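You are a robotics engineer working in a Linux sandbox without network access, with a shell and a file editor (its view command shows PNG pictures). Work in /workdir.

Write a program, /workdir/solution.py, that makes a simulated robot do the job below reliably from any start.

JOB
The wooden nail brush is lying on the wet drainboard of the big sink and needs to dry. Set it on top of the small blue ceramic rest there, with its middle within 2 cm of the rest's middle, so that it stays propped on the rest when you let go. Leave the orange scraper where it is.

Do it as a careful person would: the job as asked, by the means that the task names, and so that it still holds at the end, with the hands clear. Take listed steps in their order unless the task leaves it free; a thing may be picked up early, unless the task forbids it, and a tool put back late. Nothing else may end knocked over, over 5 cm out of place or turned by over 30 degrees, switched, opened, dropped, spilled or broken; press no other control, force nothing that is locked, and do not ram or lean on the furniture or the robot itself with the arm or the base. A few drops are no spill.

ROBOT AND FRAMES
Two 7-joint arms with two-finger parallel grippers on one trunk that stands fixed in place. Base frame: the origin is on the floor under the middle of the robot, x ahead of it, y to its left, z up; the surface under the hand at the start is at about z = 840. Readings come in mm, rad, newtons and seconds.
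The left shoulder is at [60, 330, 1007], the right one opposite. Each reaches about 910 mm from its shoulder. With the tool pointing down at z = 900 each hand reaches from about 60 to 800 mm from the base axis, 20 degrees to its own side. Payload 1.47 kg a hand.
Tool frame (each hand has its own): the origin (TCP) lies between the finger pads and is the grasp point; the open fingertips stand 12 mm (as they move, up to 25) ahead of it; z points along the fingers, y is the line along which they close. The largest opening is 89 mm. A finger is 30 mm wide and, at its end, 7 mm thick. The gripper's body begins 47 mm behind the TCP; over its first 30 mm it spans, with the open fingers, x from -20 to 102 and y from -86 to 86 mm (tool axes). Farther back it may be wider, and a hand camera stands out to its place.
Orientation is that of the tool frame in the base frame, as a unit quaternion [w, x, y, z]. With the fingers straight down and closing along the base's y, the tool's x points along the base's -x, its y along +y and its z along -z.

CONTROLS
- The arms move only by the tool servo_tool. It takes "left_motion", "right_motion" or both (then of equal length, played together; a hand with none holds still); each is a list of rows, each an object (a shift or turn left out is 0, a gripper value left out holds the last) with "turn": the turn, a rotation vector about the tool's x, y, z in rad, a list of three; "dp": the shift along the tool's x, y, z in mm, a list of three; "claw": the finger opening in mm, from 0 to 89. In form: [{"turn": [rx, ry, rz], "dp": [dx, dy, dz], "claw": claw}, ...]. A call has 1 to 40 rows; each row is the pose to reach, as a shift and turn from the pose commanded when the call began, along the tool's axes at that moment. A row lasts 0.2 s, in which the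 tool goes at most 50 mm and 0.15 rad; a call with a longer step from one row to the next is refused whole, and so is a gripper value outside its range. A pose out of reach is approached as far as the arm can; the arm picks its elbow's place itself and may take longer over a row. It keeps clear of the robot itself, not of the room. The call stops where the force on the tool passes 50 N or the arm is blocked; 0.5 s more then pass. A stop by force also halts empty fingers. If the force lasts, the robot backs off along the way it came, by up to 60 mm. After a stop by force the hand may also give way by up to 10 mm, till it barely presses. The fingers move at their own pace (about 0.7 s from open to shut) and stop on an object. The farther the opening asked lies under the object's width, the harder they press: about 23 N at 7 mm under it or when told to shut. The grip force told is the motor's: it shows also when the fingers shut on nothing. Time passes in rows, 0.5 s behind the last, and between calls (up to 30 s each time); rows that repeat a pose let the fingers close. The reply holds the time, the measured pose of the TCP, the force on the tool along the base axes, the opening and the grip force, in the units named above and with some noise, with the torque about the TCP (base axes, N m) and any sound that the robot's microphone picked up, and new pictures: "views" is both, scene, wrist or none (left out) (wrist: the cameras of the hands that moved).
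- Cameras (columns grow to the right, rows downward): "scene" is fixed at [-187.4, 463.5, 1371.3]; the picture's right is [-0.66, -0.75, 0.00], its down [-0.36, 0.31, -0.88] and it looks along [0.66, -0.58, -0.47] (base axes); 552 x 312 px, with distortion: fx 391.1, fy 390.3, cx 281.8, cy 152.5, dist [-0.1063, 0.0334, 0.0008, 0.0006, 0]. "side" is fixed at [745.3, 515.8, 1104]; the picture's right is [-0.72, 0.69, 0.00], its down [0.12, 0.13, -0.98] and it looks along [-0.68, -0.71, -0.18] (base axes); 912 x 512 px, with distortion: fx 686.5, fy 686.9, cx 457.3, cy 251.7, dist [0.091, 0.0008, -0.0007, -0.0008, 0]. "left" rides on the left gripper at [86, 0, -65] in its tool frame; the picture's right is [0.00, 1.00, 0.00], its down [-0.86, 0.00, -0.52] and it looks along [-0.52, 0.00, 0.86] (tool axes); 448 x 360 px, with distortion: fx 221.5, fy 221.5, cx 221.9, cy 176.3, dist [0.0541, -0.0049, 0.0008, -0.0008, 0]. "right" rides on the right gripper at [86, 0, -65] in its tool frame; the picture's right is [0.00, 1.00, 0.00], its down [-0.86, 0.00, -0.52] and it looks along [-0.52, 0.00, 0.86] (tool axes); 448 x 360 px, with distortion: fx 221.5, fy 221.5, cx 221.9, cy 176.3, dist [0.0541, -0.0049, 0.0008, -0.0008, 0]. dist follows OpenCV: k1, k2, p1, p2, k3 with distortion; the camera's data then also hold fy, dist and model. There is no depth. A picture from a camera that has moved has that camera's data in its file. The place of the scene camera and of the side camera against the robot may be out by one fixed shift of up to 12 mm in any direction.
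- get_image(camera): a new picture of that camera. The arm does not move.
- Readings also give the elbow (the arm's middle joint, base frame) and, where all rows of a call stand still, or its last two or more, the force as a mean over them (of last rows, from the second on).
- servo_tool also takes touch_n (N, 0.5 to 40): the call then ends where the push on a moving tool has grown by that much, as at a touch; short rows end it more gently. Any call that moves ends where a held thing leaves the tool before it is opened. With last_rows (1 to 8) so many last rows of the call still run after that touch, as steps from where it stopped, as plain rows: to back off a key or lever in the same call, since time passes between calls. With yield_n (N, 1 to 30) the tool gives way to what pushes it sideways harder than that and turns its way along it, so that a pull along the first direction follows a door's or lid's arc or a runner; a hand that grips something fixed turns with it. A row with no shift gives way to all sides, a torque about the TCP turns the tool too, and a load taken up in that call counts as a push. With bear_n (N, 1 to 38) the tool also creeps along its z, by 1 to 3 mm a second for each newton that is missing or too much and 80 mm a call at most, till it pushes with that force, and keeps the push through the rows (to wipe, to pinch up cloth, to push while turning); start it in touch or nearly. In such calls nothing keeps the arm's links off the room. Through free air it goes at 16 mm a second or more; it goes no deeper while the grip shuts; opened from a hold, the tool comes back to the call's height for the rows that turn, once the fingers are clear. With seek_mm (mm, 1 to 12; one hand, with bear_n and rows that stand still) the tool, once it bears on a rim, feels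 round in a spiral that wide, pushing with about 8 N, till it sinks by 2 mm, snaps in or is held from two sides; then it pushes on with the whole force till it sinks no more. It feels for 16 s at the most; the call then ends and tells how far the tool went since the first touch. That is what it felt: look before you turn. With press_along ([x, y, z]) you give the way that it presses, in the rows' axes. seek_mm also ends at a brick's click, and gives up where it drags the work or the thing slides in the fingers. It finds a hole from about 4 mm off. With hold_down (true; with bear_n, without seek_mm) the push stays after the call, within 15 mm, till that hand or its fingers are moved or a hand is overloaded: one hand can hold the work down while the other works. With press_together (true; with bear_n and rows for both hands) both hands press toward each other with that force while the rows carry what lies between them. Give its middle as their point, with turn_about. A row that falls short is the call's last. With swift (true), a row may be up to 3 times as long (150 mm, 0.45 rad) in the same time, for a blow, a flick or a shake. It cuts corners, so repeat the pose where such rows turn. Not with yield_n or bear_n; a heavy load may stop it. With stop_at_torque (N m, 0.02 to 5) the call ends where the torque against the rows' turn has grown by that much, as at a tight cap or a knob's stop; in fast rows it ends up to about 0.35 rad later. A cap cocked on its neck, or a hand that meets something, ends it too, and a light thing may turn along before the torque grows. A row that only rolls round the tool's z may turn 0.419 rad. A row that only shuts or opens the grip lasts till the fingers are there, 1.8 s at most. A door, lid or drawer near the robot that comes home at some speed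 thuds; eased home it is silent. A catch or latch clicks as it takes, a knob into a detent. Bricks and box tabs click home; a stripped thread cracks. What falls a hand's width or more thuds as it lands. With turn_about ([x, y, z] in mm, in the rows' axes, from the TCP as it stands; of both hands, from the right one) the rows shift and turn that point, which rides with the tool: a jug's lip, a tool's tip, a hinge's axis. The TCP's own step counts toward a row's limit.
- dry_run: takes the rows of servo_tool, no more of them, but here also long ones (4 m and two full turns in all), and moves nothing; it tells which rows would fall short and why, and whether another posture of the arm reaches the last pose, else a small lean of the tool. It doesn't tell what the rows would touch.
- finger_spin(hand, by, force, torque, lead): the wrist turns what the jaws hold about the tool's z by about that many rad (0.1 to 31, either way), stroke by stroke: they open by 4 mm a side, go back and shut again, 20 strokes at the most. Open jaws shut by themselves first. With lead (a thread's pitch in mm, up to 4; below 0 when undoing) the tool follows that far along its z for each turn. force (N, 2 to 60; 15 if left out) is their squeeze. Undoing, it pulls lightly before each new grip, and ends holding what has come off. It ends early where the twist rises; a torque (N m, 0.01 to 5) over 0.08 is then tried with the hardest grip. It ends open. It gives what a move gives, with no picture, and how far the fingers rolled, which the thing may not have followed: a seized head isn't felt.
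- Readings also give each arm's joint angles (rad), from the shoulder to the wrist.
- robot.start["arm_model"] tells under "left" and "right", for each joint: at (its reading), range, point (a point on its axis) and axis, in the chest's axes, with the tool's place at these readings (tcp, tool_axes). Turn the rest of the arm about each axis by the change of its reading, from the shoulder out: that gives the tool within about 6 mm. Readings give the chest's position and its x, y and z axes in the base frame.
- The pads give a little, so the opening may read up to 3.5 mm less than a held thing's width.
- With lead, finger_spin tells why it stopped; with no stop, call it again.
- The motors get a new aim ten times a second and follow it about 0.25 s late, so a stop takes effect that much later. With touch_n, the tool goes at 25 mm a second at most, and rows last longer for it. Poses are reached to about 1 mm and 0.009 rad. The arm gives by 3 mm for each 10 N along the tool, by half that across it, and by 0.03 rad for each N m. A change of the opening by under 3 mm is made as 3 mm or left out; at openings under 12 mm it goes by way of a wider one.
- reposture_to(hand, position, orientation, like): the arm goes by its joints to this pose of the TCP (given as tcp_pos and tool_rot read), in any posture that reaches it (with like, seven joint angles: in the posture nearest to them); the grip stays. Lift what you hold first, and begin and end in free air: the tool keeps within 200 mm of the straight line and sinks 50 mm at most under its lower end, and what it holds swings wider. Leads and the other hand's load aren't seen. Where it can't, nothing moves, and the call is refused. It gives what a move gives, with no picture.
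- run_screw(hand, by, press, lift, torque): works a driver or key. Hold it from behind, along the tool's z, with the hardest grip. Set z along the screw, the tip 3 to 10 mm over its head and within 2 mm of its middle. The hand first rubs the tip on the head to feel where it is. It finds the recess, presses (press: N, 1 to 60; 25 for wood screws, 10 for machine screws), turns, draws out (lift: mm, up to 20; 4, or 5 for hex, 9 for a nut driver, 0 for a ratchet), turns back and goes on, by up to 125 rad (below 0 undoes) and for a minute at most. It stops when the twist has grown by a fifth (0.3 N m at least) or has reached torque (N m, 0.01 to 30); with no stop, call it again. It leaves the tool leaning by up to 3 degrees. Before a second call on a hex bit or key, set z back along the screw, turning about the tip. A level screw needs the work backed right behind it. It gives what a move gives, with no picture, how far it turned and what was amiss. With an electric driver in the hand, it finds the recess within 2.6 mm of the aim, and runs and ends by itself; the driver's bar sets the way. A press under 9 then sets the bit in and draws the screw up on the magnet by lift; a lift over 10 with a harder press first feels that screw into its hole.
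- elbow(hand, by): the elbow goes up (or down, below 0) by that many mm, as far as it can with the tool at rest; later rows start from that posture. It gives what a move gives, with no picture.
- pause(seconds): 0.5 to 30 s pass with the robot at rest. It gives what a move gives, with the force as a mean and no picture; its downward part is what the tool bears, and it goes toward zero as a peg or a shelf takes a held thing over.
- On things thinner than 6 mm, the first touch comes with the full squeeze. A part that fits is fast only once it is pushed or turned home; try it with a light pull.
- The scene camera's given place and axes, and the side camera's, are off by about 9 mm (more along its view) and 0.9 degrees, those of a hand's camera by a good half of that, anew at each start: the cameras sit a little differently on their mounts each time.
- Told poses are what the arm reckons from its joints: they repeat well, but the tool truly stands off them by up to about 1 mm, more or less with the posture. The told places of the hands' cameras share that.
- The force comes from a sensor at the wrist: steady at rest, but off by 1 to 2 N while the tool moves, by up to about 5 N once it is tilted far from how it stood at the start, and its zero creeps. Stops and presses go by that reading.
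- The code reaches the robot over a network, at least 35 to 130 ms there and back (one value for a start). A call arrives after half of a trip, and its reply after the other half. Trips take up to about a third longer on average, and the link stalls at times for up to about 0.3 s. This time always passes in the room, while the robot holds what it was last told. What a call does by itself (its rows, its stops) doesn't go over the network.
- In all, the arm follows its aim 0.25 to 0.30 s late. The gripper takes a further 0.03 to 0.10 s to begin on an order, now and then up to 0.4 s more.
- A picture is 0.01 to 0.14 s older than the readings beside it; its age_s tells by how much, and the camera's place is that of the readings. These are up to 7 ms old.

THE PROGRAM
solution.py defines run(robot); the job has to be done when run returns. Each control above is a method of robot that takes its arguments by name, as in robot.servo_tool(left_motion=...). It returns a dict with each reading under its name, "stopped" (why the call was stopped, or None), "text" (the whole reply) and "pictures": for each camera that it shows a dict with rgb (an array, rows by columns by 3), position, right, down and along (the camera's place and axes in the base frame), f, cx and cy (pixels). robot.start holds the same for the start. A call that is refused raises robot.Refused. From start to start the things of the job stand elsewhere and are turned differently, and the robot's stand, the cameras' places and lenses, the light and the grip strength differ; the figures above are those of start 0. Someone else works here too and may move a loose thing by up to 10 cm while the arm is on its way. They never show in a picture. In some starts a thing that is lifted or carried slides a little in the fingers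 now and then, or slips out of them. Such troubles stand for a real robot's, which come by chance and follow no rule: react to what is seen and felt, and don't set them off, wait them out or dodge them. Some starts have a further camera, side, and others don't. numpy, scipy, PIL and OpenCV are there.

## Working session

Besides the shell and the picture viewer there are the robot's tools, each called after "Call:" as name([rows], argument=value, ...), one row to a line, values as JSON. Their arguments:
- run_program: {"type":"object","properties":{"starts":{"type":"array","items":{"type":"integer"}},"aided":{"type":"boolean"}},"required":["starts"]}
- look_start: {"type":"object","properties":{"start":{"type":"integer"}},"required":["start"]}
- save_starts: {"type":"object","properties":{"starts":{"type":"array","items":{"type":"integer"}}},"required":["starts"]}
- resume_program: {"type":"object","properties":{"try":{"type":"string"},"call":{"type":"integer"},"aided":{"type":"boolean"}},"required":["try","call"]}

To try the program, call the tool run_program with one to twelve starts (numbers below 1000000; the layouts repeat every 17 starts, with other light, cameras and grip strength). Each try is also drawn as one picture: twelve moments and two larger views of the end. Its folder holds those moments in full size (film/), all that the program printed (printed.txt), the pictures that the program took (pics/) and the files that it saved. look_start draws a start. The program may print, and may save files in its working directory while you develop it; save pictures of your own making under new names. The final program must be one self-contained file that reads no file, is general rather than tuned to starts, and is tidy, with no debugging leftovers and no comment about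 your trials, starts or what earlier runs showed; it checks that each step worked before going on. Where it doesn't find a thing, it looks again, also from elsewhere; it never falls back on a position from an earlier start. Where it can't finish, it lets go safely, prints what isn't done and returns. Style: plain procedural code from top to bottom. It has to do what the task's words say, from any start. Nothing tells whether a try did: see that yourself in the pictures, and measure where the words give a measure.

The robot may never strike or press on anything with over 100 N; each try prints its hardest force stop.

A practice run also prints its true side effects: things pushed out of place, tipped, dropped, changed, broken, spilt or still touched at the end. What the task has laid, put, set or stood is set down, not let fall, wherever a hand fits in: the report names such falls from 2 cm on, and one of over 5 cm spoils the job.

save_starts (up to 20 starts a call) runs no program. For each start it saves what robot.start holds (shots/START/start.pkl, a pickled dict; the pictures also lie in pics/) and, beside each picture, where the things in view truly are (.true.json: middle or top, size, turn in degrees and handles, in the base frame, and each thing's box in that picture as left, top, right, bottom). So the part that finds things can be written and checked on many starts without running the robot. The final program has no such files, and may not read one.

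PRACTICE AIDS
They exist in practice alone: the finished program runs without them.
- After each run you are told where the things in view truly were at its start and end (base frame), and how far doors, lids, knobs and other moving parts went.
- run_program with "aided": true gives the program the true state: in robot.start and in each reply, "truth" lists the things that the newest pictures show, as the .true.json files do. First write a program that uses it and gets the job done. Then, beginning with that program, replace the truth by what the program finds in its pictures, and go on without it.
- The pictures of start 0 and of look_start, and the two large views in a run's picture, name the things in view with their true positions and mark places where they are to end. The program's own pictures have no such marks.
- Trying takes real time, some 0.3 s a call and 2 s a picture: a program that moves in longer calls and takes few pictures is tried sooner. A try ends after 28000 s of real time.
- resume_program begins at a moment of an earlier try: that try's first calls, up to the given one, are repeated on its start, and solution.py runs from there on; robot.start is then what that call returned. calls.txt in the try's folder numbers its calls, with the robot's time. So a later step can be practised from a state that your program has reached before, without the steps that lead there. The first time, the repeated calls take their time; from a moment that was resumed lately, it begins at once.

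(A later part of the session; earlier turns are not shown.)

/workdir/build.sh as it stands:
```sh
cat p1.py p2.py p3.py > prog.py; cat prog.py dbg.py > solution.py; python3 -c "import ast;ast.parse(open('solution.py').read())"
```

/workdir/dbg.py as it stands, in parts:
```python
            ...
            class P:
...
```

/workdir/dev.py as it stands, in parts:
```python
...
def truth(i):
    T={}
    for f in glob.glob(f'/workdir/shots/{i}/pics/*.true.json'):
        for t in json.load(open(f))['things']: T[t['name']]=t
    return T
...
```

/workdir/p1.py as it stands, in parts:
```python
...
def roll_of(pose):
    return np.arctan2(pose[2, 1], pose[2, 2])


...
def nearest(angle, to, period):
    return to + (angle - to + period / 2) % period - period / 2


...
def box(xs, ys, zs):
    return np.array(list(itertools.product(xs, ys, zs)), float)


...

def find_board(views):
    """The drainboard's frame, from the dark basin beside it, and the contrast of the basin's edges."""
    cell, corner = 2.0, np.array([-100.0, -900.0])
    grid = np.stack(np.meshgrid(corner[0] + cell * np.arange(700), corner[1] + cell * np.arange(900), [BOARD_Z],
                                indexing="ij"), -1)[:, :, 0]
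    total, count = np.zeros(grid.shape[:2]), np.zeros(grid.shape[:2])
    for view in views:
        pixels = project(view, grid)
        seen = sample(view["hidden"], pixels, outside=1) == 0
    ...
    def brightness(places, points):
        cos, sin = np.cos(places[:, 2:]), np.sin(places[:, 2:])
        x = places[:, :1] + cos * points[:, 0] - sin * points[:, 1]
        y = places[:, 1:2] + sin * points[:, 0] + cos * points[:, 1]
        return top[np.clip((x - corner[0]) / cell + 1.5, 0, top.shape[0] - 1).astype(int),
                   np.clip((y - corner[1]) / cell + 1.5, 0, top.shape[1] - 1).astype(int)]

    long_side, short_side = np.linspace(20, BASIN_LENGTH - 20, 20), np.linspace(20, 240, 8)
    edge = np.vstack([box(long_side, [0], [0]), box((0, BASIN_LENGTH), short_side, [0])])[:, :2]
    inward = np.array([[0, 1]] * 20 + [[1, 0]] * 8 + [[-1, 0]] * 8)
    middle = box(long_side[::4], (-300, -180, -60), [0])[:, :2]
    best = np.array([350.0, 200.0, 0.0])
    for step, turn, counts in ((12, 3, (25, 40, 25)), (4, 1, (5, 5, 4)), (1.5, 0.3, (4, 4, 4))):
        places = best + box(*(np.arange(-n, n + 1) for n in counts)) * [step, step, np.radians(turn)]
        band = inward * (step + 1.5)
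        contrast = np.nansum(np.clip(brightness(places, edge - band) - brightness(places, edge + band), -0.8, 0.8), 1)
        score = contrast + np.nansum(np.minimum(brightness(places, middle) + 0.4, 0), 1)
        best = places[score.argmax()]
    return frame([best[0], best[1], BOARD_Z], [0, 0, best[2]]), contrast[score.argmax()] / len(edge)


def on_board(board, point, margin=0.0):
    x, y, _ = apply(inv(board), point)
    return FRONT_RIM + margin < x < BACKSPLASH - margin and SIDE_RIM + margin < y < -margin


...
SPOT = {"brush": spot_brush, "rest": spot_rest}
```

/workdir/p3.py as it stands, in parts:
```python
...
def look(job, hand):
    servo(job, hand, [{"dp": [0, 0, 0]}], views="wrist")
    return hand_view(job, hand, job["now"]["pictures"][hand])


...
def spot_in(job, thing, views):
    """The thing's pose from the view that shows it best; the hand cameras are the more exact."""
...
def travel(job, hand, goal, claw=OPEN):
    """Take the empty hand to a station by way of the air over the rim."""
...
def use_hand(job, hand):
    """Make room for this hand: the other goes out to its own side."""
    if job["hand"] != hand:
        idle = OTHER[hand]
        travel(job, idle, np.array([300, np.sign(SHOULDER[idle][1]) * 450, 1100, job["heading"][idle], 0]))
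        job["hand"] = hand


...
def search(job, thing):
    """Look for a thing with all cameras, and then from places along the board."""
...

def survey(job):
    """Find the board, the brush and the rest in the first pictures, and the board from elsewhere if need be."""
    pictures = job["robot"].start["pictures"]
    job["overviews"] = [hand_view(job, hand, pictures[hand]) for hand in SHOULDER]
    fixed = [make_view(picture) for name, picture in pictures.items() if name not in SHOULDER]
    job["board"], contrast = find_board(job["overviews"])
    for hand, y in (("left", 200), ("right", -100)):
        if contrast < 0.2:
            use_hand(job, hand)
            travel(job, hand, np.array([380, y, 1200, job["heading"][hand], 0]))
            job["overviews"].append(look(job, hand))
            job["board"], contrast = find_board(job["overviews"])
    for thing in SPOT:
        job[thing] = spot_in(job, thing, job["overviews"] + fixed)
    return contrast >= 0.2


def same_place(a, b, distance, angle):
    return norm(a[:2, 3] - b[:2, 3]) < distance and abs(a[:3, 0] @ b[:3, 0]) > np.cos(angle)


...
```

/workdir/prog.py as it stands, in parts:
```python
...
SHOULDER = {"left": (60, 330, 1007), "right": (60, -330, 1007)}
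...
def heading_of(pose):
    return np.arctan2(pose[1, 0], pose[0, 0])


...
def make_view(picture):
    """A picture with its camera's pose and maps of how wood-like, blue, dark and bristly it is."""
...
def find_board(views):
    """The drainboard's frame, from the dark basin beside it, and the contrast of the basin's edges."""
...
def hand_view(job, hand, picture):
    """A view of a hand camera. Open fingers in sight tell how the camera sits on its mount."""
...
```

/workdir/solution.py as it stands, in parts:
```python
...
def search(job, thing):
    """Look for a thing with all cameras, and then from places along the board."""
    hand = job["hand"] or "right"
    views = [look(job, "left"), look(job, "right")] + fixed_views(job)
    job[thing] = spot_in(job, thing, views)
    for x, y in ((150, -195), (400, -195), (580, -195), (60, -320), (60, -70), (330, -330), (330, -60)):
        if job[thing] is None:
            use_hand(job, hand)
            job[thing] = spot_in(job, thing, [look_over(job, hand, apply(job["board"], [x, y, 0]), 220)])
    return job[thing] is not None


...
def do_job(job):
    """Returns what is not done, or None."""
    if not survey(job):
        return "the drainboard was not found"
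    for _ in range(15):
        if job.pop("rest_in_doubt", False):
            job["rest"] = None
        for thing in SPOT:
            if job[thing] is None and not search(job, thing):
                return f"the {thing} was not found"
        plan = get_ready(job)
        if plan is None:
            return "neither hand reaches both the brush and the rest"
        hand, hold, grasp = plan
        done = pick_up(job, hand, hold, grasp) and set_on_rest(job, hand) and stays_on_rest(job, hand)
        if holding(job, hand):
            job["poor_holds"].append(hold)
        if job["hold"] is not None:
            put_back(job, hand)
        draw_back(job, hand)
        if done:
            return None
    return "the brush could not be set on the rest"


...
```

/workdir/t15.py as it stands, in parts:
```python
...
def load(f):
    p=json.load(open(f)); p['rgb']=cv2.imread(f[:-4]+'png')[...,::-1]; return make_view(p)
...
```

View /workdir/v/m.png

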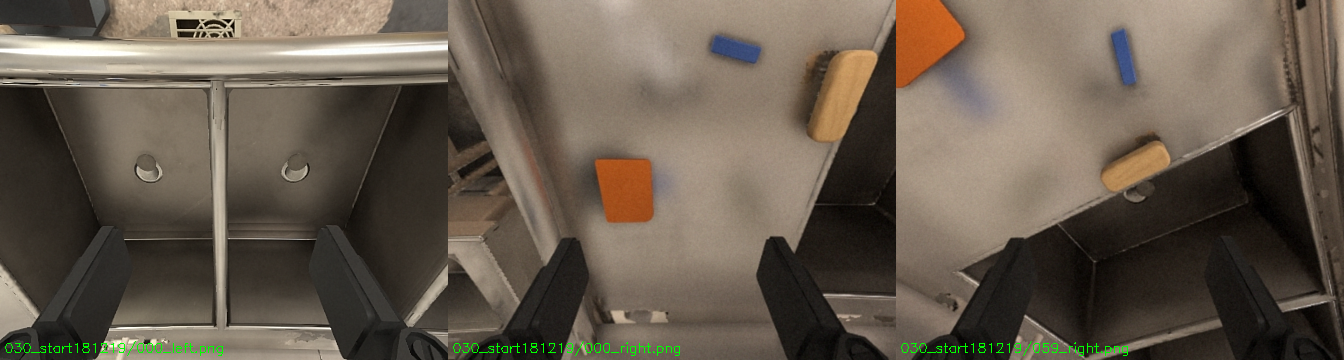

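Call:
save_starts(starts=[181219])

```text
shots/181219: start.pkl, pics/000_scene.true.json, pics/000_right.true.json, pics/000_left.true.json, pics/000_side.true.json
```

```bash
cd /workdir && cat > t16.py <<'EOF'
# board fit on saved starts
import sys,dev
exec(open('prog.py').read())
np.set_printoptions(suppress=True)
for i in map(int,sys.argv[1:]):
    s=dev.load(i); job={'now':s,'mounts':{},'heading':{'left':0,'right':0}}
    V=[hand_view(job,h,s['pictures'][h]) for h in SHOULDER]
    F=[make_view(p) for n,p in s['pictures'].items() if n not in SHOULDER]
    o=[]
    for nm,vs in(('both',V),('L',V[:1]),('R',V[1:]),('fixed',F),('all',V+F)):
        B,c=find_board(vs); o.append(f"{nm} ({B[0,3]:.0f},{B[1,3]:.0f},{np.degrees(heading_of(B)):.0f}) {c:.2f}")
    print(i,i%17,' | '.join(o),'hands',np.round(s['left_tcp_pos']),np.round(s['right_tcp_pos']))
EOF
python t16.py 181219 $(seq 0 16)
```

```text
181219 16 both (218,681,1) 0.55 | L (218,681,1) 0.55 | R (232,220,0) 0.36 | fixed (218,214,1) 0.46 | all (216,218,1) 0.48 hands [ 261.  676. 1082.] [ 463.   -6. 1061.]
0 0 both (280,224,0) 0.73 | L (282,224,0) 0.73 | R (420,-194,1) 0.21 | fixed (260,212,-1) 0.50 | all (282,218,1) 0.57 hands [ 378.  265. 1100.] [ 380.  -94. 1100.]
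1 1 both (242,222,1) 0.52 | L (244,226,0) 0.55 | R (235,219,1) 0.40 | fixed (248,236,0) 0.40 | all (242,226,0) 0.53 hands [ 396.  239. 1053.] [ 380.  -94. 1155.]
2 2 both (304,226,0) 0.51 | L (304,226,0) 0.49 | R (408,-196,2) 0.20 | fixed (273,222,0) 0.52 | all (272,226,-0) 0.46 hands [ 328.  212. 1124.] [ 384.  -78. 1060.]
3 3 both (232,224,0) 0.33 | L (224,224,0) 0.34 | R (238,198,3) 0.17 | fixed (223,230,0) 0.38 | all (234,232,-1) 0.40 hands [ 435.  157. 1054.] [ 332. -208. 1133.]
4 4 both (232,221,1) 0.60 | L (232,221,1) 0.63 | R (192,220,1) 0.35 | fixed (248,232,1) 0.50 | all (234,221,1) 0.46 hands [ 340.  195. 1110.] [ 384.  -78. 1139.]
5 5 both (206,274,-0) 0.60 | L (206,274,-0) 0.48 | R (388,-163,2) 0.11 | fixed (222,266,0) 0.28 | all (248,276,-0) 0.55 hands [ 291.  444. 1047.] [ 462.   22. 1044.]
6 6 both (276,272,0) 0.71 | L (276,274,0) 0.69 | R (420,-134,-0) 0.17 | fixed (256,285,-2) 0.39 | all (275,274,0) 0.53 hands [ 344.  309. 1138.] [ 462.  -19. 1102.]
7 7 both (278,180,0) 0.50 | L (279,182,-0) 0.56 | R (275,170,-1) 0.30 | fixed (280,152,1) 0.27 | all (278,181,0) 0.49 hands [ 403.  228. 1086.] [ 366. -141. 1150.]
8 8 both (231,274,0) 0.49 | L (231,274,0) 0.48 | R (227,272,0) 0.35 | fixed (240,322,-0) 0.40 | all (238,276,0) 0.39 hands [ 357.  161. 1157.] [ 365. -142. 1141.]
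9 9 both (283,170,1) 0.51 | L (283,172,0) 0.52 | R (321,-292,-62) 0.11 | fixed (242,166,1) 0.31 | all (292,170,1) 0.56 hands [ 383.   84. 1068.] [ 365. -285. 1134.]
10 10 both (246,174,1) 0.44 | L (246,178,0) 0.54 | R (224,171,0) 0.36 | fixed (236,162,0) 0.59 | all (240,173,1) 0.47 hands [ 401.  230. 1057.] [ 381.  -90. 1115.]
11 11 both (226,223,0) 0.64 | L (226,222,0) 0.57 | R (232,224,-0) 0.41 | fixed (238,247,-1) 0.49 | all (240,222,0) 0.43 hands [ 335.  203. 1151.] [ 383.  -81. 1147.]
12 12 both (230,172,0) 0.47 | L (235,173,0) 0.42 | R (168,176,-0) 0.27 | fixed (234,170,0) 0.38 | all (233,172,0) 0.68 hands [ 386.   63. 1128.] [ 331. -209. 1132.]
13 13 both (234,225,0) 0.42 | L (234,225,0) 0.42 | R (256,-47,-67) 0.13 | fixed (229,226,0) 0.69 | all (230,225,0) 0.68 hands [ 427.  179. 1059.] [ 393. -245. 1055.]
14 14 both (600,284,-45) 0.42 | L (590,294,-46) 0.49 | R (608,274,-44) 0.42 | fixed (620,272,-44) 0.32 | all (614,268,-45) 0.36 hands [ 358.  158. 1139.] [ 352. -172. 1119.]
15 15 both (234,221,0) 0.43 | L (234,221,1) 0.40 | R (234,222,-0) 0.26 | fixed (216,214,3) 0.38 | all (214,218,1) 0.43 hands [ 375.  111. 1137.] [ 341. -192. 1111.]
16 16 both (219,230,-0) 0.45 | L (226,226,0) 0.54 | R (366,-200,1) 0.19 | fixed (210,233,0) 0.42 | all (226,230,0) 0.42 hands [ 367.  353. 1097.] [ 318.  -42. 1141.]
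```

Call:
save_starts(starts=[3400,3401,3402,3403,3404,3405,3406,3407,3408,3409,3410,3411,3412,3413,3414,3415,3416,3417,3418,3419])

```text
shots/3400: start.pkl, pics/000_scene.true.json, pics/000_right.true.json, pics/000_left.true.json, pics/000_side.true.json
shots/3401: start.pkl, pics/000_scene.true.json, pics/000_right.true.json, pics/000_left.true.json, pics/000_side.true.json
shots/3402: start.pkl, pics/000_scene.true.json, pics/000_right.true.json, pics/000_left.true.json, pics/000_side.true.json
shots/3403: start.pkl, pics/000_scene.true.json, pics/000_right.true.json, pics/000_left.true.json, pics/000_side.true.json
shots/3404: start.pkl, pics/000_scene.true.json, pics/000_right.true.json, pics/000_left.true.json, pics/000_side.true.json
shots/3405: start.pkl, pics/000_scene.true.json, pics/000_right.true.json, pics/000_left.true.json, pics/000_side.true.json
shots/3406: start.pkl, pics/000_scene.true.json, pics/000_right.true.json, pics/000_left.true.json, pics/000_side.true.json
shots/3407: start.pkl, pics/000_scene.true.json, pics/000_right.true.json, pics/000_left.true.json, pics/000_side.true.json
shots/3408: start.pkl, pics/000_scene.true.json, pics/000_right.true.json, pics/000_left.true.json, pics/000_side.true.json
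shots/3409: start.pkl, pics/000_scene.true.json, pics/000_right.true.json, pics/000_left.true.json, pics/000_side.true.json
shots/3410: start.pkl, pics/000_scene.true.json, pics/000_right.true.json, pics/000_left.true.json, pics/000_side.true.json
shots/3411: start.pkl, pics/000_scene.true.json, pics/000_right.true.json, pics/000_left.true.json, pics/000_side.true.json
shots/3412: start.pkl, pics/000_scene.true.json, pics/000_right.true.json, pics/000_left.true.json, pics/000_side.true.json
shots/3413: start.pkl, pics/000_scene.true.json, pics/000_right.true.json, pics/000_left.true.json, pics/000_side.true.json
shots/3414: start.pkl, pics/000_scene.true.json, pics/000_right.true.json, pics/000_left.true.json, pics/000_side.true.json
shots/3415: start.pkl, pics/000_scene.true.json, pics/000_right.true.json, pics/000_left.true.json, pics/000_side.true.json
shots/3416: start.pkl, pics/000_scene.true.json, pics/000_right.true.json, pics/000_left.true.json, pics/000_side.true.json
shots/3417: start.pkl, pics/000_scene.true.json, pics/000_right.true.json, pics/000_left.true.json, pics/000_side.true.json
shots/3418: start.pkl, pics/000_scene.true.json, pics/000_right.true.json, pics/000_left.true.json, pics/000_side.true.json
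shots/3419: start.pkl, pics/000_scene.true.json, pics/000_right.true.json, pics/000_left.true.json, pics/000_side.true.json
```

Call:
save_starts(starts=[3420,3421,3422,3423,3424,3425,3426,3427,3428,3429,3430,3431,3432,3433,3434,3435,3436,3437,3438,3439])

```text
shots/3420: start.pkl, pics/000_scene.true.json, pics/000_right.true.json, pics/000_left.true.json, pics/000_side.true.json
shots/3421: start.pkl, pics/000_scene.true.json, pics/000_right.true.json, pics/000_left.true.json, pics/000_side.true.json
shots/3422: start.pkl, pics/000_scene.true.json, pics/000_right.true.json, pics/000_left.true.json, pics/000_side.true.json
shots/3423: start.pkl, pics/000_scene.true.json, pics/000_right.true.json, pics/000_left.true.json, pics/000_side.true.json
shots/3424: start.pkl, pics/000_scene.true.json, pics/000_right.true.json, pics/000_left.true.json, pics/000_side.true.json
shots/3425: start.pkl, pics/000_scene.true.json, pics/000_right.true.json, pics/000_left.true.json, pics/000_side.true.json
shots/3426: start.pkl, pics/000_scene.true.json, pics/000_right.true.json, pics/000_left.true.json, pics/000_side.true.json
shots/3427: start.pkl, pics/000_scene.true.json, pics/000_right.true.json, pics/000_left.true.json, pics/000_side.true.json
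shots/3428: start.pkl, pics/000_scene.true.json, pics/000_right.true.json, pics/000_left.true.json, pics/000_side.true.json
shots/3429: start.pkl, pics/000_scene.true.json, pics/000_right.true.json, pics/000_left.true.json, pics/000_side.true.json
shots/3430: start.pkl, pics/000_scene.true.json, pics/000_right.true.json, pics/000_left.true.json, pics/000_side.true.json
shots/3431: start.pkl, pics/000_scene.true.json, pics/000_right.true.json, pics/000_left.true.json, pics/000_side.true.json
shots/3432: start.pkl, pics/000_scene.true.json, pics/000_right.true.json, pics/000_left.true.json, pics/000_side.true.json
shots/3433: start.pkl, pics/000_scene.true.json, pics/000_right.true.json, pics/000_left.true.json, pics/000_side.true.json
shots/3434: start.pkl, pics/000_scene.true.json, pics/000_right.true.json, pics/000_left.true.json, pics/000_side.true.json
shots/3435: start.pkl, pics/000_scene.true.json, pics/000_right.true.json, pics/000_left.true.json, pics/000_side.true.json
shots/3436: start.pkl, pics/000_scene.true.json, pics/000_right.true.json, pics/000_left.true.json, pics/000_side.true.json
shots/3437: start.pkl, pics/000_scene.true.json, pics/000_right.true.json, pics/000_left.true.json, pics/000_side.true.json
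shots/3438: start.pkl, pics/000_scene.true.json, pics/000_right.true.json, pics/000_left.true.json, pics/000_side.true.json
shots/3439: start.pkl, pics/000_scene.true.json, pics/000_right.true.json, pics/000_left.true.json, pics/000_side.true.json
```

Call:
save_starts(starts=[3440,3441,3442,3443,3444,3445,3446,3447,3448,3449,3450,3451,3452,3453,3454,3455,3456,3457,3458,3459])

```text
shots/3440: start.pkl, pics/000_scene.true.json, pics/000_right.true.json, pics/000_left.true.json, pics/000_side.true.json
shots/3441: start.pkl, pics/000_scene.true.json, pics/000_right.true.json, pics/000_left.true.json, pics/000_side.true.json
shots/3442: start.pkl, pics/000_scene.true.json, pics/000_right.true.json, pics/000_left.true.json, pics/000_side.true.json
shots/3443: start.pkl, pics/000_scene.true.json, pics/000_right.true.json, pics/000_left.true.json, pics/000_side.true.json
shots/3444: start.pkl, pics/000_scene.true.json, pics/000_right.true.json, pics/000_left.true.json, pics/000_side.true.json
shots/3445: start.pkl, pics/000_scene.true.json, pics/000_right.true.json, pics/000_left.true.json, pics/000_side.true.json
shots/3446: start.pkl, pics/000_scene.true.json, pics/000_right.true.json, pics/000_left.true.json, pics/000_side.true.json
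shots/3447: start.pkl, pics/000_scene.true.json, pics/000_right.true.json, pics/000_left.true.json, pics/000_side.true.json
shots/3448: start.pkl, pics/000_scene.true.json, pics/000_right.true.json, pics/000_left.true.json, pics/000_side.true.json
shots/3449: start.pkl, pics/000_scene.true.json, pics/000_right.true.json, pics/000_left.true.json, pics/000_side.true.json
shots/3450: start.pkl, pics/000_scene.true.json, pics/000_right.true.json, pics/000_left.true.json, pics/000_side.true.json
shots/3451: start.pkl, pics/000_scene.true.json, pics/000_right.true.json, pics/000_left.true.json, pics/000_side.true.json
shots/3452: start.pkl, pics/000_scene.true.json, pics/000_right.true.json, pics/000_left.true.json, pics/000_side.true.json
shots/3453: start.pkl, pics/000_scene.true.json, pics/000_right.true.json, pics/000_left.true.json, pics/000_side.true.json
shots/3454: start.pkl, pics/000_scene.true.json, pics/000_right.true.json, pics/000_left.true.json, pics/000_side.true.json
shots/3455: start.pkl, pics/000_scene.true.json, pics/000_right.true.json, pics/000_left.true.json, pics/000_side.true.json
shots/3456: start.pkl, pics/000_scene.true.json, pics/000_right.true.json, pics/000_left.true.json, pics/000_side.true.json
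shots/3457: start.pkl, pics/000_scene.true.json, pics/000_right.true.json, pics/000_left.true.json, pics/000_side.true.json
shots/3458: start.pkl, pics/000_scene.true.json, pics/000_right.true.json, pics/000_left.true.json, pics/000_side.true.json
shots/3459: start.pkl, pics/000_scene.true.json, pics/000_right.true.json, pics/000_left.true.json, pics/000_side.true.json
```

Call:
save_starts(starts=[3460,3461,3462,3463,3464,3465,3466,3467,3468,3469,3470,3471,3472,3473,3474,3475,3476,3477,3478,3479])

```text
shots/3460: start.pkl, pics/000_scene.true.json, pics/000_right.true.json, pics/000_left.true.json, pics/000_side.true.json
shots/3461: start.pkl, pics/000_scene.true.json, pics/000_right.true.json, pics/000_left.true.json, pics/000_side.true.json
shots/3462: start.pkl, pics/000_scene.true.json, pics/000_right.true.json, pics/000_left.true.json, pics/000_side.true.json
shots/3463: start.pkl, pics/000_scene.true.json, pics/000_right.true.json, pics/000_left.true.json, pics/000_side.true.json
shots/3464: start.pkl, pics/000_scene.true.json, pics/000_right.true.json, pics/000_left.true.json, pics/000_side.true.json
shots/3465: start.pkl, pics/000_scene.true.json, pics/000_right.true.json, pics/000_left.true.json, pics/000_side.true.json
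shots/3466: start.pkl, pics/000_scene.true.json, pics/000_right.true.json, pics/000_left.true.json, pics/000_side.true.json
shots/3467: start.pkl, pics/000_scene.true.json, pics/000_right.true.json, pics/000_left.true.json, pics/000_side.true.json
shots/3468: start.pkl, pics/000_scene.true.json, pics/000_right.true.json, pics/000_left.true.json, pics/000_side.true.json
shots/3469: start.pkl, pics/000_scene.true.json, pics/000_right.true.json, pics/000_left.true.json, pics/000_side.true.json
shots/3470: start.pkl, pics/000_scene.true.json, pics/000_right.true.json, pics/000_left.true.json, pics/000_side.true.json
shots/3471: start.pkl, pics/000_scene.true.json, pics/000_right.true.json, pics/000_left.true.json, pics/000_side.true.json
shots/3472: start.pkl, pics/000_scene.true.json, pics/000_right.true.json, pics/000_left.true.json, pics/000_side.true.json
shots/3473: start.pkl, pics/000_scene.true.json, pics/000_right.true.json, pics/000_left.true.json, pics/000_side.true.json
shots/3474: start.pkl, pics/000_scene.true.json, pics/000_right.true.json, pics/000_left.true.json, pics/000_side.true.json
shots/3475: start.pkl, pics/000_scene.true.json, pics/000_right.true.json, pics/000_left.true.json, pics/000_side.true.json
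shots/3476: start.pkl, pics/000_scene.true.json, pics/000_right.true.json, pics/000_left.true.json, pics/000_side.true.json
shots/3477: start.pkl, pics/000_scene.true.json, pics/000_right.true.json, pics/000_left.true.json, pics/000_side.true.json
shots/3478: start.pkl, pics/000_scene.true.json, pics/000_right.true.json, pics/000_left.true.json, pics/000_side.true.json
shots/3479: start.pkl, pics/000_scene.true.json, pics/000_right.true.json, pics/000_left.true.json, pics/000_side.true.json
```

Call:
save_starts(starts=[3480,3481,3482,3483,3484,3485,3486,3487,3488,3489,3490,3491,3492,3493,3494,3495,3496,3497,3498,3499])

```text
shots/3480: start.pkl, pics/000_scene.true.json, pics/000_right.true.json, pics/000_left.true.json, pics/000_side.true.json
shots/3481: start.pkl, pics/000_scene.true.json, pics/000_right.true.json, pics/000_left.true.json, pics/000_side.true.json
shots/3482: start.pkl, pics/000_scene.true.json, pics/000_right.true.json, pics/000_left.true.json, pics/000_side.true.json
shots/3483: start.pkl, pics/000_scene.true.json, pics/000_right.true.json, pics/000_left.true.json, pics/000_side.true.json
shots/3484: start.pkl, pics/000_scene.true.json, pics/000_right.true.json, pics/000_left.true.json, pics/000_side.true.json
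shots/3485: start.pkl, pics/000_scene.true.json, pics/000_right.true.json, pics/000_left.true.json, pics/000_side.true.json
shots/3486: start.pkl, pics/000_scene.true.json, pics/000_right.true.json, pics/000_left.true.json, pics/000_side.true.json
shots/3487: start.pkl, pics/000_scene.true.json, pics/000_right.true.json, pics/000_left.true.json, pics/000_side.true.json
shots/3488: start.pkl, pics/000_scene.true.json, pics/000_right.true.json, pics/000_left.true.json, pics/000_side.true.json
shots/3489: start.pkl, pics/000_scene.true.json, pics/000_right.true.json, pics/000_left.true.json, pics/000_side.true.json
shots/3490: start.pkl, pics/000_scene.true.json, pics/000_right.true.json, pics/000_left.true.json, pics/000_side.true.json
shots/3491: start.pkl, pics/000_scene.true.json, pics/000_right.true.json, pics/000_left.true.json, pics/000_side.true.json
shots/3492: start.pkl, pics/000_scene.true.json, pics/000_right.true.json, pics/000_left.true.json, pics/000_side.true.json
shots/3493: start.pkl, pics/000_scene.true.json, pics/000_right.true.json, pics/000_left.true.json, pics/000_side.true.json
shots/3494: start.pkl, pics/000_scene.true.json, pics/000_right.true.json, pics/000_left.true.json, pics/000_side.true.json
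shots/3495: start.pkl, pics/000_scene.true.json, pics/000_right.true.json, pics/000_left.true.json, pics/000_side.true.json
shots/3496: start.pkl, pics/000_scene.true.json, pics/000_right.true.json, pics/000_left.true.json, pics/000_side.true.json
shots/3497: start.pkl, pics/000_scene.true.json, pics/000_right.true.json, pics/000_left.true.json, pics/000_side.true.json
shots/3498: start.pkl, pics/000_scene.true.json, pics/000_right.true.json, pics/000_left.true.json, pics/000_side.true.json
shots/3499: start.pkl, pics/000_scene.true.json, pics/000_right.true.json, pics/000_left.true.json, pics/000_side.true.json
```

Call:
save_starts(starts=[3501,3518,3535,3552,3569,3586,3603,3620,3637,3654,3507,3524,3541,3558,3575,3592,3609,3626,3643,3660])

```text
shots/3501: start.pkl, pics/000_scene.true.json, pics/000_right.true.json, pics/000_left.true.json, pics/000_side.true.json
shots/3518: start.pkl, pics/000_scene.true.json, pics/000_right.true.json, pics/000_left.true.json, pics/000_side.true.json
shots/3535: start.pkl, pics/000_scene.true.json, pics/000_right.true.json, pics/000_left.true.json, pics/000_side.true.json
shots/3552: start.pkl, pics/000_scene.true.json, pics/000_right.true.json, pics/000_left.true.json, pics/000_side.true.json
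shots/3569: start.pkl, pics/000_scene.true.json, pics/000_right.true.json, pics/000_left.true.json, pics/000_side.true.json
shots/3586: start.pkl, pics/000_scene.true.json, pics/000_right.true.json, pics/000_left.true.json, pics/000_side.true.json
shots/3603: start.pkl, pics/000_scene.true.json, pics/000_right.true.json, pics/000_left.true.json, pics/000_side.true.json
shots/3620: start.pkl, pics/000_scene.true.json, pics/000_right.true.json, pics/000_left.true.json, pics/000_side.true.json
shots/3637: start.pkl, pics/000_scene.true.json, pics/000_right.true.json, pics/000_left.true.json, pics/000_side.true.json
shots/3654: start.pkl, pics/000_scene.true.json, pics/000_right.true.json, pics/000_left.true.json, pics/000_side.true.json
shots/3507: start.pkl, pics/000_scene.true.json, pics/000_right.true.json, pics/000_left.true.json, pics/000_side.true.json
shots/3524: start.pkl, pics/000_scene.true.json, pics/000_right.true.json, pics/000_left.true.json, pics/000_side.true.json
shots/3541: start.pkl, pics/000_scene.true.json, pics/000_right.true.json, pics/000_left.true.json, pics/000_side.true.json
shots/3558: start.pkl, pics/000_scene.true.json, pics/000_right.true.json, pics/000_left.true.json, pics/000_side.true.json
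shots/3575: start.pkl, pics/000_scene.true.json, pics/000_right.true.json, pics/000_left.true.json, pics/000_side.true.json
shots/3592: start.pkl, pics/000_scene.true.json, pics/000_right.true.json, pics/000_left.true.json, pics/000_side.true.json
shots/3609: start.pkl, pics/000_scene.true.json, pics/000_right.true.json, pics/000_left.true.json, pics/000_side.true.json
shots/3626: start.pkl, pics/000_scene.true.json, pics/000_right.true.json, pics/000_left.true.json, pics/000_side.true.json
shots/3643: start.pkl, pics/000_scene.true.json, pics/000_right.true.json, pics/000_left.true.json, pics/000_side.true.json
shots/3660: start.pkl, pics/000_scene.true.json, pics/000_right.true.json, pics/000_left.true.json, pics/000_side.true.json
```

```bash
cd /workdir && cat > t17.py <<'EOF'
# cache start views, evaluate board variants
import sys,dev,os,pickle,glob
os.environ['OMP_NUM_THREADS']='1'
exec(open('prog.py').read()); cv2.setNumThreads(1)
np.set_printoptions(suppress=True)
def get(i):
    s=dev.load(i); f=f'shots/{i}/mounts.pkl'
    job={'now':s,'mounts':{},'heading':{'left':0,'right':0}}
    if os.path.exists(f):
        job['mounts']=pickle.load(open(f,'rb'))
        for m in job['mounts'].values(): m['real']=m['support']; m['support']=1
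    V=[hand_view(job,h,s['pictures'][h]) for h in SHOULDER]
    if not os.path.exists(f): pickle.dump(job['mounts'],open(f,'wb'))
    return s,V,{n:make_view(p) for n,p in s['pictures'].items() if n not in SHOULDER}
def one(i):
    s,V,F=get(i); o={}
    for nm,vs in(('hands',V),('scene',[F['scene']]),('h+scene',V+[F['scene']]),('all',V+list(F.values()))):
        B,c=find_board(vs); o[nm]=(B[0,3],B[1,3],np.degrees(heading_of(B)),c)
    return i,o,s['left_tcp_pos'],s['right_tcp_pos']
IDS=sorted(int(os.path.basename(d)) for d in glob.glob('shots/*'))
if __name__=='__main__':
    from multiprocessing import Pool
    with Pool(2) as P: R=P.map(one,IDS)
    pickle.dump(R,open('t17.pkl','wb'))
    ref={l:np.median([o['hands'][:3] for i,o,_,_ in R if i%17==l],0) for l in range(17)}
    pickle.dump(ref,open('boards.pkl','wb'))
    print({l:np.round(r).tolist() for l,r in ref.items()})
    for nm in R[0][1]:
        E=np.array([np.array(o[nm][:3])-ref[i%17] for i,o,_,_ in R])
        bad=(abs(E)>[45,45,5]).any(1)
        print(nm,'bad',[(R[k][0],np.round(R[k][1][nm],2).tolist()) for k in np.where(bad)[0]],'p95',np.round(np.percentile(abs(E[~bad]),95,0),1),'max',np.round(abs(E[~bad]).max(0),1),'min contrast %.2f'%min(o[nm][3] for _,o,_,_ in R))
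    for k in(2,3): a=np.array([r[k] for r in R]); print(a.min(0),a.max(0))
EOF
time python t17.py
```

```text
{0: [280.0, 223.0, 0.0], 1: [236.0, 225.0, 0.0], 2: [289.0, 224.0, 0.0], 3: [238.0, 226.0, 0.0], 4: [232.0, 224.0, 0.0], 5: [228.0, 275.0, -0.0], 6: [279.0, 274.0, 0.0], 7: [280.0, 174.0, 0.0], 8: [231.0, 270.0, 1.0], 9: [283.0, 173.0, 1.0], 10: [236.0, 174.0, 0.0], 11: [229.0, 223.0, 0.0], 12: [228.0, 172.0, 0.0], 13: [237.0, 222.0, 1.0], 14: [600.0, 282.0, -45.0], 15: [238.0, 224.0, 0.0], 16: [232.0, 226.0, 0.0]}
hands bad [(181219, [218.5, 681.0, 0.9, 0.55])] p95 [19.3  8.6  0.9] max [28.5 19.5  1.9] min contrast 0.25
scene bad [(4, [167.5, 216.0, 0.3, 0.41]), (5, [152.5, 271.0, -1.3, 0.29]), (7, [196.5, 156.0, -0.3, 0.35]), (8, [192.5, -160.0, 0.0, 0.26]), (9, [243.0, -253.5, -0.3, 0.29]), (10, [150.0, 178.5, -0.3, 0.31]), (11, [183.5, -229.5, -0.3, 0.28]), (3400, [229.0, -225.5, -0.4, 0.24]), (3401, [167.5, 218.5, 0.3, 0.38]), (3402, [200.5, -233.5, -0.7, 0.28]), (3405, [144.5, -181.5, 0.0, 0.25]), (3409, [235.5, -292.0, -1.0, 0.19]), (3411, [150.0, -181.5, 0.0, 0.32]), (3412, [173.0, -264.0, 0.7, 0.25]), (3413, [178.0, -182.5, -0.3, 0.29]), (3415, [179.5, -212.5, 0.3, 0.22]), (3416, [171.5, -235.0, 0.3, 0.29]), (3417, [190.0, -233.5, -0.3, 0.28]), (3419, [200.5, -217.5, 0.0, 0.31]), (3422, [142.5, 272.5, 1.1, 0.27]), (3425, [167.5, 269.5, 0.6, 0.31]), (3428, [170.0, 229.0, 0.3, 0.39]), (3430, [164.5, -210.5, -1.3, 0.29]), (3431, [262.0, 16.0, -45.0, 0.27]), (3433, [99.5, 253.5, -4.0, 0.24]), (3434, [214.0, -202.5, -1.3, 0.24]), (3440, [224.5, 292.5, -0.6, 0.41]), (3441, [218.0, -258.5, -0.3, 0.32]), (3443, [223.0, -259.5, -0.9, 0.26]), (3444, [159.5, 174.5, 0.6, 0.51]), (3447, [190.0, -226.5, -0.3, 0.22]), (3449, [363.0, -254.5, 0.0, 0.21]), (3451, [250.0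, -209.5, 1.0, 0.22]), (3452, [181.0, 226.0, 0.9, 0.35]), (3454, [187.5, -257.5, 0.0, 0.22]), (3460, [215.5, -270.5, 0.7, 0.3]), (3461, [178.0, -257.5, -0.3, 0.3]), (3462, [69.0, -224.5, -79.0, 0.25]), (3465, [247.0, 6.5, -44.0, 0.26]), (3473, [176.0, 283.5, -0.8, 0.34]), (3476, [164.5, -167.0, 1.3, 0.27]), (3479, [194.5, -207.0, 0.0, 0.27]), (3480, [158.0, -280.0, 1.0, 0.32]), (3481, [151.0, -233.5, 0.0, 0.21]), (3482, [244.5, -5.5, -44.7, 0.28]), (3484, [153.0, 235.0, -0.3, 0.33]), (3489, [177.0, 242.0, -1.1, 0.41]), (3494, [211.5, -269.5, 1.0, 0.28]), (3501, [169.5, -214.5, -0.9, 0.28]), (3535, [98.0, 239.0, -0.3, 0.29]), (3552, [335.5, 225.5, -3.0, 0.33]), (3586, [183.0, 214.0, 1.4, 0.27]), (3620, [64.0, -211.0, -78.4, 0.12]), (3637, [164.5, -209.5, 0.0, 0.27]), (3654, [84.5, -283.0, -76.7, 0.27]), (3660, [158.5, -150.0, 0.6, 0.21])] p95 [31.4 24.9  1.5] max [40.  34.   1.7] min contrast 0.12
h+scene bad [(3484, [153.0, 226.5, -0.3, 0.37]), (3643, [144.5, 279.0, -0.6, 0.47]), (3654, [84.5, -283.0, -76.7, 0.27])] p95 [24.6 17.9  1.5] max [43.  34.5  4.3] min contrast 0.27
all bad [(3552, [134.0, 225.5, 0.0, 0.42])] p95 [22.8 17.   1.5] max [40.  33.5  2.3] min contrast 0.27
[ 260.7   36.7 1041.1] [ 493.3  676.5 1158.9]
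[ 314.2 -426.1 1035.2] [ 528.6   67.5 1160.2]
real	3m51.839s
user	5m55.693s
sys	1m20.398s
```

```bash
cd /workdir && python - <<'EOF'
import glob,re,numpy as np,pickle,collections
ref=pickle.load(open('boards.pkl','rb'))
D=collections.defaultdict(list)
for f in sorted(glob.glob('runs/0[12]*/log.txt')):
    if int(f[5:8])<19 or int(f[5:8])>24: continue
    i=int(re.search(r'start(\d+)',f)[1]); L=[l for l in open(f) if l.startswith('    board')]
    n=[list(map(float,re.findall(r'-?\d+\.\d*',l))) for l in L]
    D[i%17].append(f"{n[0][0]:.0f}>{n[-1][0]:.0f},{n[-1][1]:.0f}")
for l in sorted(D): print(l,np.round(ref[l]),' '.join(D[l]))
EOF
```

```text
0 [280. 223.   0.] 276>275,222 276>276,221
1 [236. 225.   0.] 228>228,222 230>230,221 231>232,226
2 [289. 224.   0.] 282>282,224 282>282,224
3 [238. 226.   0.] 230>234,222 227>229,222 236>234,221 237>236,224 233>232,221
4 [232. 224.   0.] 232>232,222 238>238,225
5 [228. 275.  -0.] 226>243,274 248>249,274 232>232,276 232>232,277 236>236,273 227>227,278 232>232,277
6 [279. 274.   0.] 290>288,278 284>280,276
7 [280. 174.   0.] 278>278,176 276>276,170 282>280,174
8 [231. 270.   1.] 232>235,276
9 [283. 173.   1.] 286>278,174 280>280,170 276>276,179 276>276,179
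10 [236. 174.   0.] 229>229,170
11 [229. 223.   0.] 236>235,222
12 [228. 172.   0.] 234>234,172 242>230,170 238>238,170 232>236,173 232>236,174
13 [237. 222.   1.] 238>238,227
14 [600. 282. -45.] 606>607,276 602>602,278 612>610,278 600>600,281 600>602,281
15 [238. 224.   0.] 236>235,221 228>229,224 236>236,221 228>228,224 224>226,224 231>230,222 237>238,222 239>239,225 226>226,225 236>235,222 228>228,224 231>230,222 237>238,222 226>226,225 236>235,222
16 [232. 226.   0.] 234>234,228 228>228,226 231>231,225 246>248,228 231>231,225
```

```bash
cd /workdir && cp p1.py p1_v4.py && cp p3.py p3_v4.py && python - <<'EOF'
s=open('p1.py').read()
a='''        band = inward * (step + 1.5)
        contrast = np.nansum(np.clip(brightness(places, edge - band) - brightness(places, edge + band), -0.8, 0.8), 1)
        score = contrast + np.nansum(np.minimum(brightness(places, middle) + 0.4, 0), 1)
'''
b='''        near, wide = (np.clip(brightness(places, edge - band * inward) - brightness(places, edge + band * inward),
                              -0.8, 0.8) for band in (step + 1.5, 45))
        contrast = np.nansum(np.fmin(near, wide + 0.15 + 0 * near) + 0 * near, 1)
        score = contrast + np.nansum(np.minimum(brightness(places, middle) + 0.4, 0), 1)
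'''
assert a in s
open('p1_try.py','w').write(s.replace(a,b))
EOF
cat > t18.py <<'EOF'
import sys
__name__='x'
exec(open('t17.py').read())
ref=pickle.load(open('boards.pkl','rb'))
base=open('p1.py').read(); a=base.index('def find_board'); b=base.index('def on_board')
old=base[a:b]
line='''        score = contrast + np.nansum'''
V_={'old':old,
 'addwide':old.replace(line,'''        wide = np.nansum(np.clip(brightness(places, edge - 45 * inward) - brightness(places, edge + 45 * inward), -0.8, 0.8), 1)
        score = contrast + wide * (step > 5) + np.nansum'''),
 'addwide-all':old.replace(line,'''        wide = np.nansum(np.clip(brightness(places, edge - 45 * inward) - brightness(places, edge + 45 * inward), -0.8, 0.8), 1)
        score = contrast + wide + np.nansum'''),
 'dense-middle':old.replace('box(long_side[::4], (-300, -180, -60), [0])','box(long_side[::2], (-300, -180, -90, -45), [0])'),
}
F_={}
for k,src in V_.items():
    exec(src); F_[k]=find_board
def two(i):
    s,V,F=get(i); o={}
    for k,f in F_.items():
        B,c=f(V); o[k]=(B[0,3],B[1,3],np.degrees(heading_of(B)),c)
    return i,o
import types; m=types.ModuleType('x'); m.two=two; sys.modules['x']=m
from multiprocessing import Pool
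with Pool(2) as P: R=P.map(two,IDS)
for nm in F_:
    E=np.array([np.array(o[nm][:3])-ref[i%17] for i,o in R]); bad=(abs(E)>[45,45,5]).any(1)
    print(nm,'bad',[(R[k][0],np.round(R[k][1][nm],2).tolist()) for k in np.where(bad)[0]],'p95',np.round(np.percentile(abs(E[~bad]),95,0),1),'range',np.round(E[~bad].min(0),1),np.round(E[~bad].max(0),1),'min contrast %.2f'%min(o[nm][3] for _,o in R))
EOF
time python t18.py; rm p1_try.py
```

```text
old bad [(181219, [218.5, 681.0, 0.9, 0.55])] p95 [19.3  8.6  0.9] range [-25.5  -8.5  -1.9] [28.5 19.5  1.3] min contrast 0.25
addwide bad [(3414, [528.5, 355.5, -44.7, 0.39])] p95 [19.3  8.1  0.9] range [-25.5  -8.5  -1.9] [28.5 19.5  1.3] min contrast 0.25
addwide-all bad [(3414, [509.0, 376.5, -44.9, 0.33])] p95 [20.  11.1  1.3] range [-25.5  -8.   -2.2] [31.  21.   1.4] min contrast 0.25
dense-middle bad [] p95 [19.2  8.6  0.9] range [-25.5  -8.5  -1.9] [28.5 19.5  1.3] min contrast 0.25
real	4m25.244s
user	6m33.682s
sys	1m39.261s
```

```bash
cd /workdir && python - <<'EOF'
s=open('p1.py').read()
a='box(long_side[::4], (-300, -180, -60), [0])'
assert a in s
open('p1.py','w').write(s.replace(a,'box(long_side[::2], (-300, -180, -90, -45), [0])'))
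s=open('p3.py').read()
a=s.index('def survey('); b=s.index('def same_place(')
s=s[:a]+'''def survey(job):
    """Find the board and the things on it. If the first pictures do not show them all, each hand looks anew."""
    pictures = job["robot"].start["pictures"]
    job["overviews"] = [hand_view(job, hand, pictures[hand]) for hand in SHOULDER]
    fixed = [make_view(picture) for name, picture in pictures.items() if name not in SHOULDER]
    for hand, y in ((None, None), ("left", 150), ("right", -50)):
        if hand:
            print("The board or a thing on it is not in sight; looking from elsewhere.")
            use_hand(job, hand)
            travel(job, hand, np.array([380, y, 1160, job["heading"][hand], 0]))
            job["overviews"] = job["overviews"][1:] + [look(job, hand)]
        job["board"], contrast = find_board(job["overviews"])
        for thing in SPOT:
            job[thing] = spot_in(job, thing, job["overviews"] + fixed)
        if contrast >= 0.2 and all(job[thing] is not None for thing in SPOT):
            break
    return contrast >= 0.2


'''+s[b:]
open('p3.py','w').write(s)
EOF
sh build.sh; cat > t19.py <<'EOF'
import sys
__name__='x'
exec(open('t17.py').read())
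def two(i):
    s,V,F=get(i); T=dev.truth(i); job={'board':find_board(V)[0]}; o={}
    for vs,nm in((V+list(F.values()),'all'),(V+[F['scene']],'noside')):
      for th,n in(('brush','nail brush'),('rest','chopstick rest')):
        p=spot_in(job,th,vs); t=T.get(n)
        o[nm,th]=None if p is None else (0,0,0) if t is None else (norm(p[:2,3]-t['centre'][:2]),abs(np.degrees(nearest(heading_of(p)-np.radians(t['yaw']),0,np.pi))),abs(np.degrees(roll_of(p))))
    return i,o
import types; m=types.ModuleType('x'); m.two=two; sys.modules['x']=m
from multiprocessing import Pool
with Pool(2) as P: R=P.map(two,IDS)
for k in R[0][1]:
    a=np.array([o[k] for i,o in R if o[k]])
    print(k,'none',[i for i,o in R if o[k] is None],'mean',np.round(a.mean(0),1),'bad',[(i,np.round(o[k]).tolist()) for i,o in R if o[k] and (o[k][0]>20 or o[k][1]>12 or o[k][2]>20)])
EOF
time python t19.py
```

```text
Still running in the background as job /tmp/bash_jobs.1000/795023ceefe0 (pid 8096).
```

```bash
cat /tmp/bash_jobs.1000/795023ceefe0/stdout /tmp/bash_jobs.1000/795023ceefe0/stderr
```

```text
('all', 'brush') none [] mean [4.9 1.1 0.7] bad [(3406, [25.0, 1.0, 1.0]), (3443, [32.0, 4.0, 0.0]), (3507, [24.0, 4.0, 1.0]), (3524, [22.0, 1.0, 0.0]), (3592, [36.0, 1.0, 0.0]), (3643, [23.0, 1.0, 1.0])]
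('all', 'rest') none [] mean [4.2 0.5 0. ] bad [(3437, [44.0, 1.0, 0.0]), (3439, [23.0, 3.0, 0.0]), (3482, [40.0, 1.0, 0.0]), (3609, [21.0, 1.0, 0.0])]
('noside', 'brush') none [3558] mean [5.  1.1 0.7] bad [(3406, [25.0, 1.0, 1.0]), (3439, [23.0, 0.0, 0.0]), (3490, [23.0, 1.0, 0.0]), (3507, [27.0, 0.0, 0.0]), (3524, [22.0, 1.0, 0.0]), (3592, [36.0, 1.0, 0.0]), (3643, [23.0, 1.0, 1.0])]
('noside', 'rest') none [3558] mean [3.8 0.6 0. ] bad [(3439, [23.0, 3.0, 0.0]), (3609, [21.0, 1.0, 0.0])]

real	12m59.300s
user	23m36.050s
sys	0m56.050s
```

```bash
cd /workdir && sh build.sh && sed -i 's/if contrast >= 0.2 and all(job/if False and all(job/' solution.py && grep -c "if False" solution.py
```

```text
1
```

Call:
run_program(starts=[181219,3558,3414,3403], aided=true)

```text
start 181219: the program ran to its end; ended at 89 s after 38 calls; force stops 0; side effects: none; picture: runs/038_start181219/film.png
truly, at the start (base frame, mm): nail brush middle [428.0, 181.0, 857.0], turned -180.0 degrees; chopstick rest middle [377.0, 64.0, 847.0], turned -104.0 degrees; dough scraper middle [570.0, -74.0, 841.0], turned 180.0 degrees
truly, at the end (base frame, mm): nail brush middle [377.0, 64.0, 872.0], turned 77.0 degrees; chopstick rest middle [377.0, 64.0, 847.0], turned -104.0 degrees; dough scraper middle [570.0, -74.0, 841.0], turned 180.0 degrees
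truly, parts that move: sanitize bay drain poppet slides from 0 (shut) to 22 (open) mm: -0 at the start, -0 to -0 on the way, -0 at the end
The board or a thing on it is not in sight; looking from elsewhere.
The board or a thing on it is not in sight; looking from elsewhere.
The brush lies on the rest.

start 3558: the program ran to its end; ended at 92 s after 51 calls; force stops 0; side effects: none; picture: runs/038_start3558/film.png
truly, at the start (base frame, mm): nail brush middle [284.0, 230.0, 857.0], turned 180.0 degrees; chopstick rest middle [309.0, 167.0, 847.0], turned 4.0 degrees; dough scraper middle [570.0, 212.0, 841.0], turned 180.0 degrees
truly, at the end (base frame, mm): nail brush middle [309.0, 168.0, 872.0], turned -177.0 degrees; chopstick rest middle [309.0, 167.0, 847.0], turned 4.0 degrees; dough scraper middle [570.0, 212.0, 841.0], turned 180.0 degrees
The board or a thing on it is not in sight; looking from elsewhere.
The board or a thing on it is not in sight; looking from elsewhere.
Things are not where they were, or the way to the brush is blocked; planning anew.
The brush lies on the rest.

start 3414: the program ran to its end; ended at 89 s after 37 calls; force stops 0; side effects: none; picture: runs/038_start3414/film.png
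truly, at the start (base frame, mm): nail brush middle [537.0, 110.0, 857.0], turned 135.0 degrees; chopstick rest middle [501.0, -132.0, 847.0], turned 75.0 degrees
truly, at the end (base frame, mm): nail brush middle [503.0, -122.0, 872.0], turned 135.0 degrees; chopstick rest middle [501.0, -132.0, 847.0], turned 75.0 degrees; dough scraper middle [797.0, -9.0, 841.0], turned 135.0 degrees
truly, parts that move: hand soap pump slides from 0 (shut) to 16 (open) mm: -0 at the start, -0 to -0 on the way, -0 at the end; hand sink hot tap turns from 0 (shut) to 80 (open) degrees: 0 at the start, 0 to 0 on the way, 0 at the end
The board or a thing on it is not in sight; looking from elsewhere.
The board or a thing on it is not in sight; looking from elsewhere.
The brush lies on the rest.

start 3403: the program ran to its end; ended at 111 s after 57 calls; force stops 0; side effects: none; picture: runs/038_start3403/film.png
truly, at the start (base frame, mm): nail brush middle [509.0, 35.0, 857.0], turned 180.0 degrees; chopstick rest middle [294.0, -130.0, 847.0], turned -79.0 degrees; dough scraper middle [570.0, 144.0, 841.0], turned 180.0 degrees
truly, at the end (base frame, mm): nail brush middle [293.0, -126.0, 872.0], turned 180.0 degrees; chopstick rest middle [294.0, -130.0, 847.0], turned -79.0 degrees; dough scraper middle [570.0, 144.0, 841.0], turned 180.0 degrees
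The board or a thing on it is not in sight; looking from elsewhere.
The board or a thing on it is not in sight; looking from elsewhere.
The brush has slipped out of the fingers; looking for it.
The brush lies on the rest.
```

```bash
cd /workdir && sh build.sh && python - <<'EOF'
s=open('solution.py').read()
a='''        if job[thing] is None:
            use_hand(job, hand)
'''
assert s.count(a)==1
s=s.replace(a,'''        if True:
            use_hand(job, hand)
''')
a='''        return "the drainboard was not found"
'''
s=s.replace(a,a+'''    search(job, "brush")
''')
open('solution.py','w').write(s)
EOF
```

```text
(no output)
```

Call:
run_program(starts=[3400,3414,3405], aided=true)

```text
start 3400: the program ran to its end; ended at 102 s after 65 calls; force stops 0; side effects: none; picture: runs/039_start3400/film.png
truly, at the start (base frame, mm): nail brush middle [333.0, -35.0, 857.0], turned 180.0 degrees; chopstick rest middle [359.0, 134.0, 847.0], turned -17.0 degrees; dough scraper middle [549.0, 20.0, 841.0], turned 180.0 degrees
truly, at the end (base frame, mm): nail brush middle [359.0, 134.0, 872.0], turned 163.0 degrees; chopstick rest middle [359.0, 134.0, 847.0], turned -17.0 degrees; dough scraper middle [549.0, 20.0, 841.0], turned 180.0 degrees
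Things are not where they were, or the way to the brush is blocked; planning anew.
The brush lies on the rest.

start 3414: the program ran to its end; ended at 107 s after 57 calls; force stops 0; side effects: none; picture: runs/039_start3414/film.png
truly, at the start (base frame, mm): nail brush middle [537.0, 110.0, 857.0], turned 135.0 degrees; chopstick rest middle [501.0, -132.0, 847.0], turned 75.0 degrees
truly, at the end (base frame, mm): nail brush middle [504.0, -119.0, 872.0], turned 135.0 degrees; chopstick rest middle [501.0, -132.0, 847.0], turned 75.0 degrees; dough scraper middle [797.0, -9.0, 841.0], turned 135.0 degrees
The brush lies on the rest.

start 3405: the program ran to its end; ended at 99 s after 57 calls; force stops 0; side effects: none; picture: runs/039_start3405/film.png
truly, at the start (base frame, mm): nail brush middle [284.0, 230.0, 857.0], turned 180.0 degrees; chopstick rest middle [309.0, 167.0, 847.0], turned 4.0 degrees; dough scraper middle [570.0, 212.0, 841.0], turned 180.0 degrees
truly, at the end (base frame, mm): nail brush middle [309.0, 167.0, 872.0], turned -177.0 degrees; chopstick rest middle [309.0, 167.0, 847.0], turned 4.0 degrees; dough scraper middle [570.0, 212.0, 841.0], turned 180.0 degrees
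The brush lies on the rest.
```

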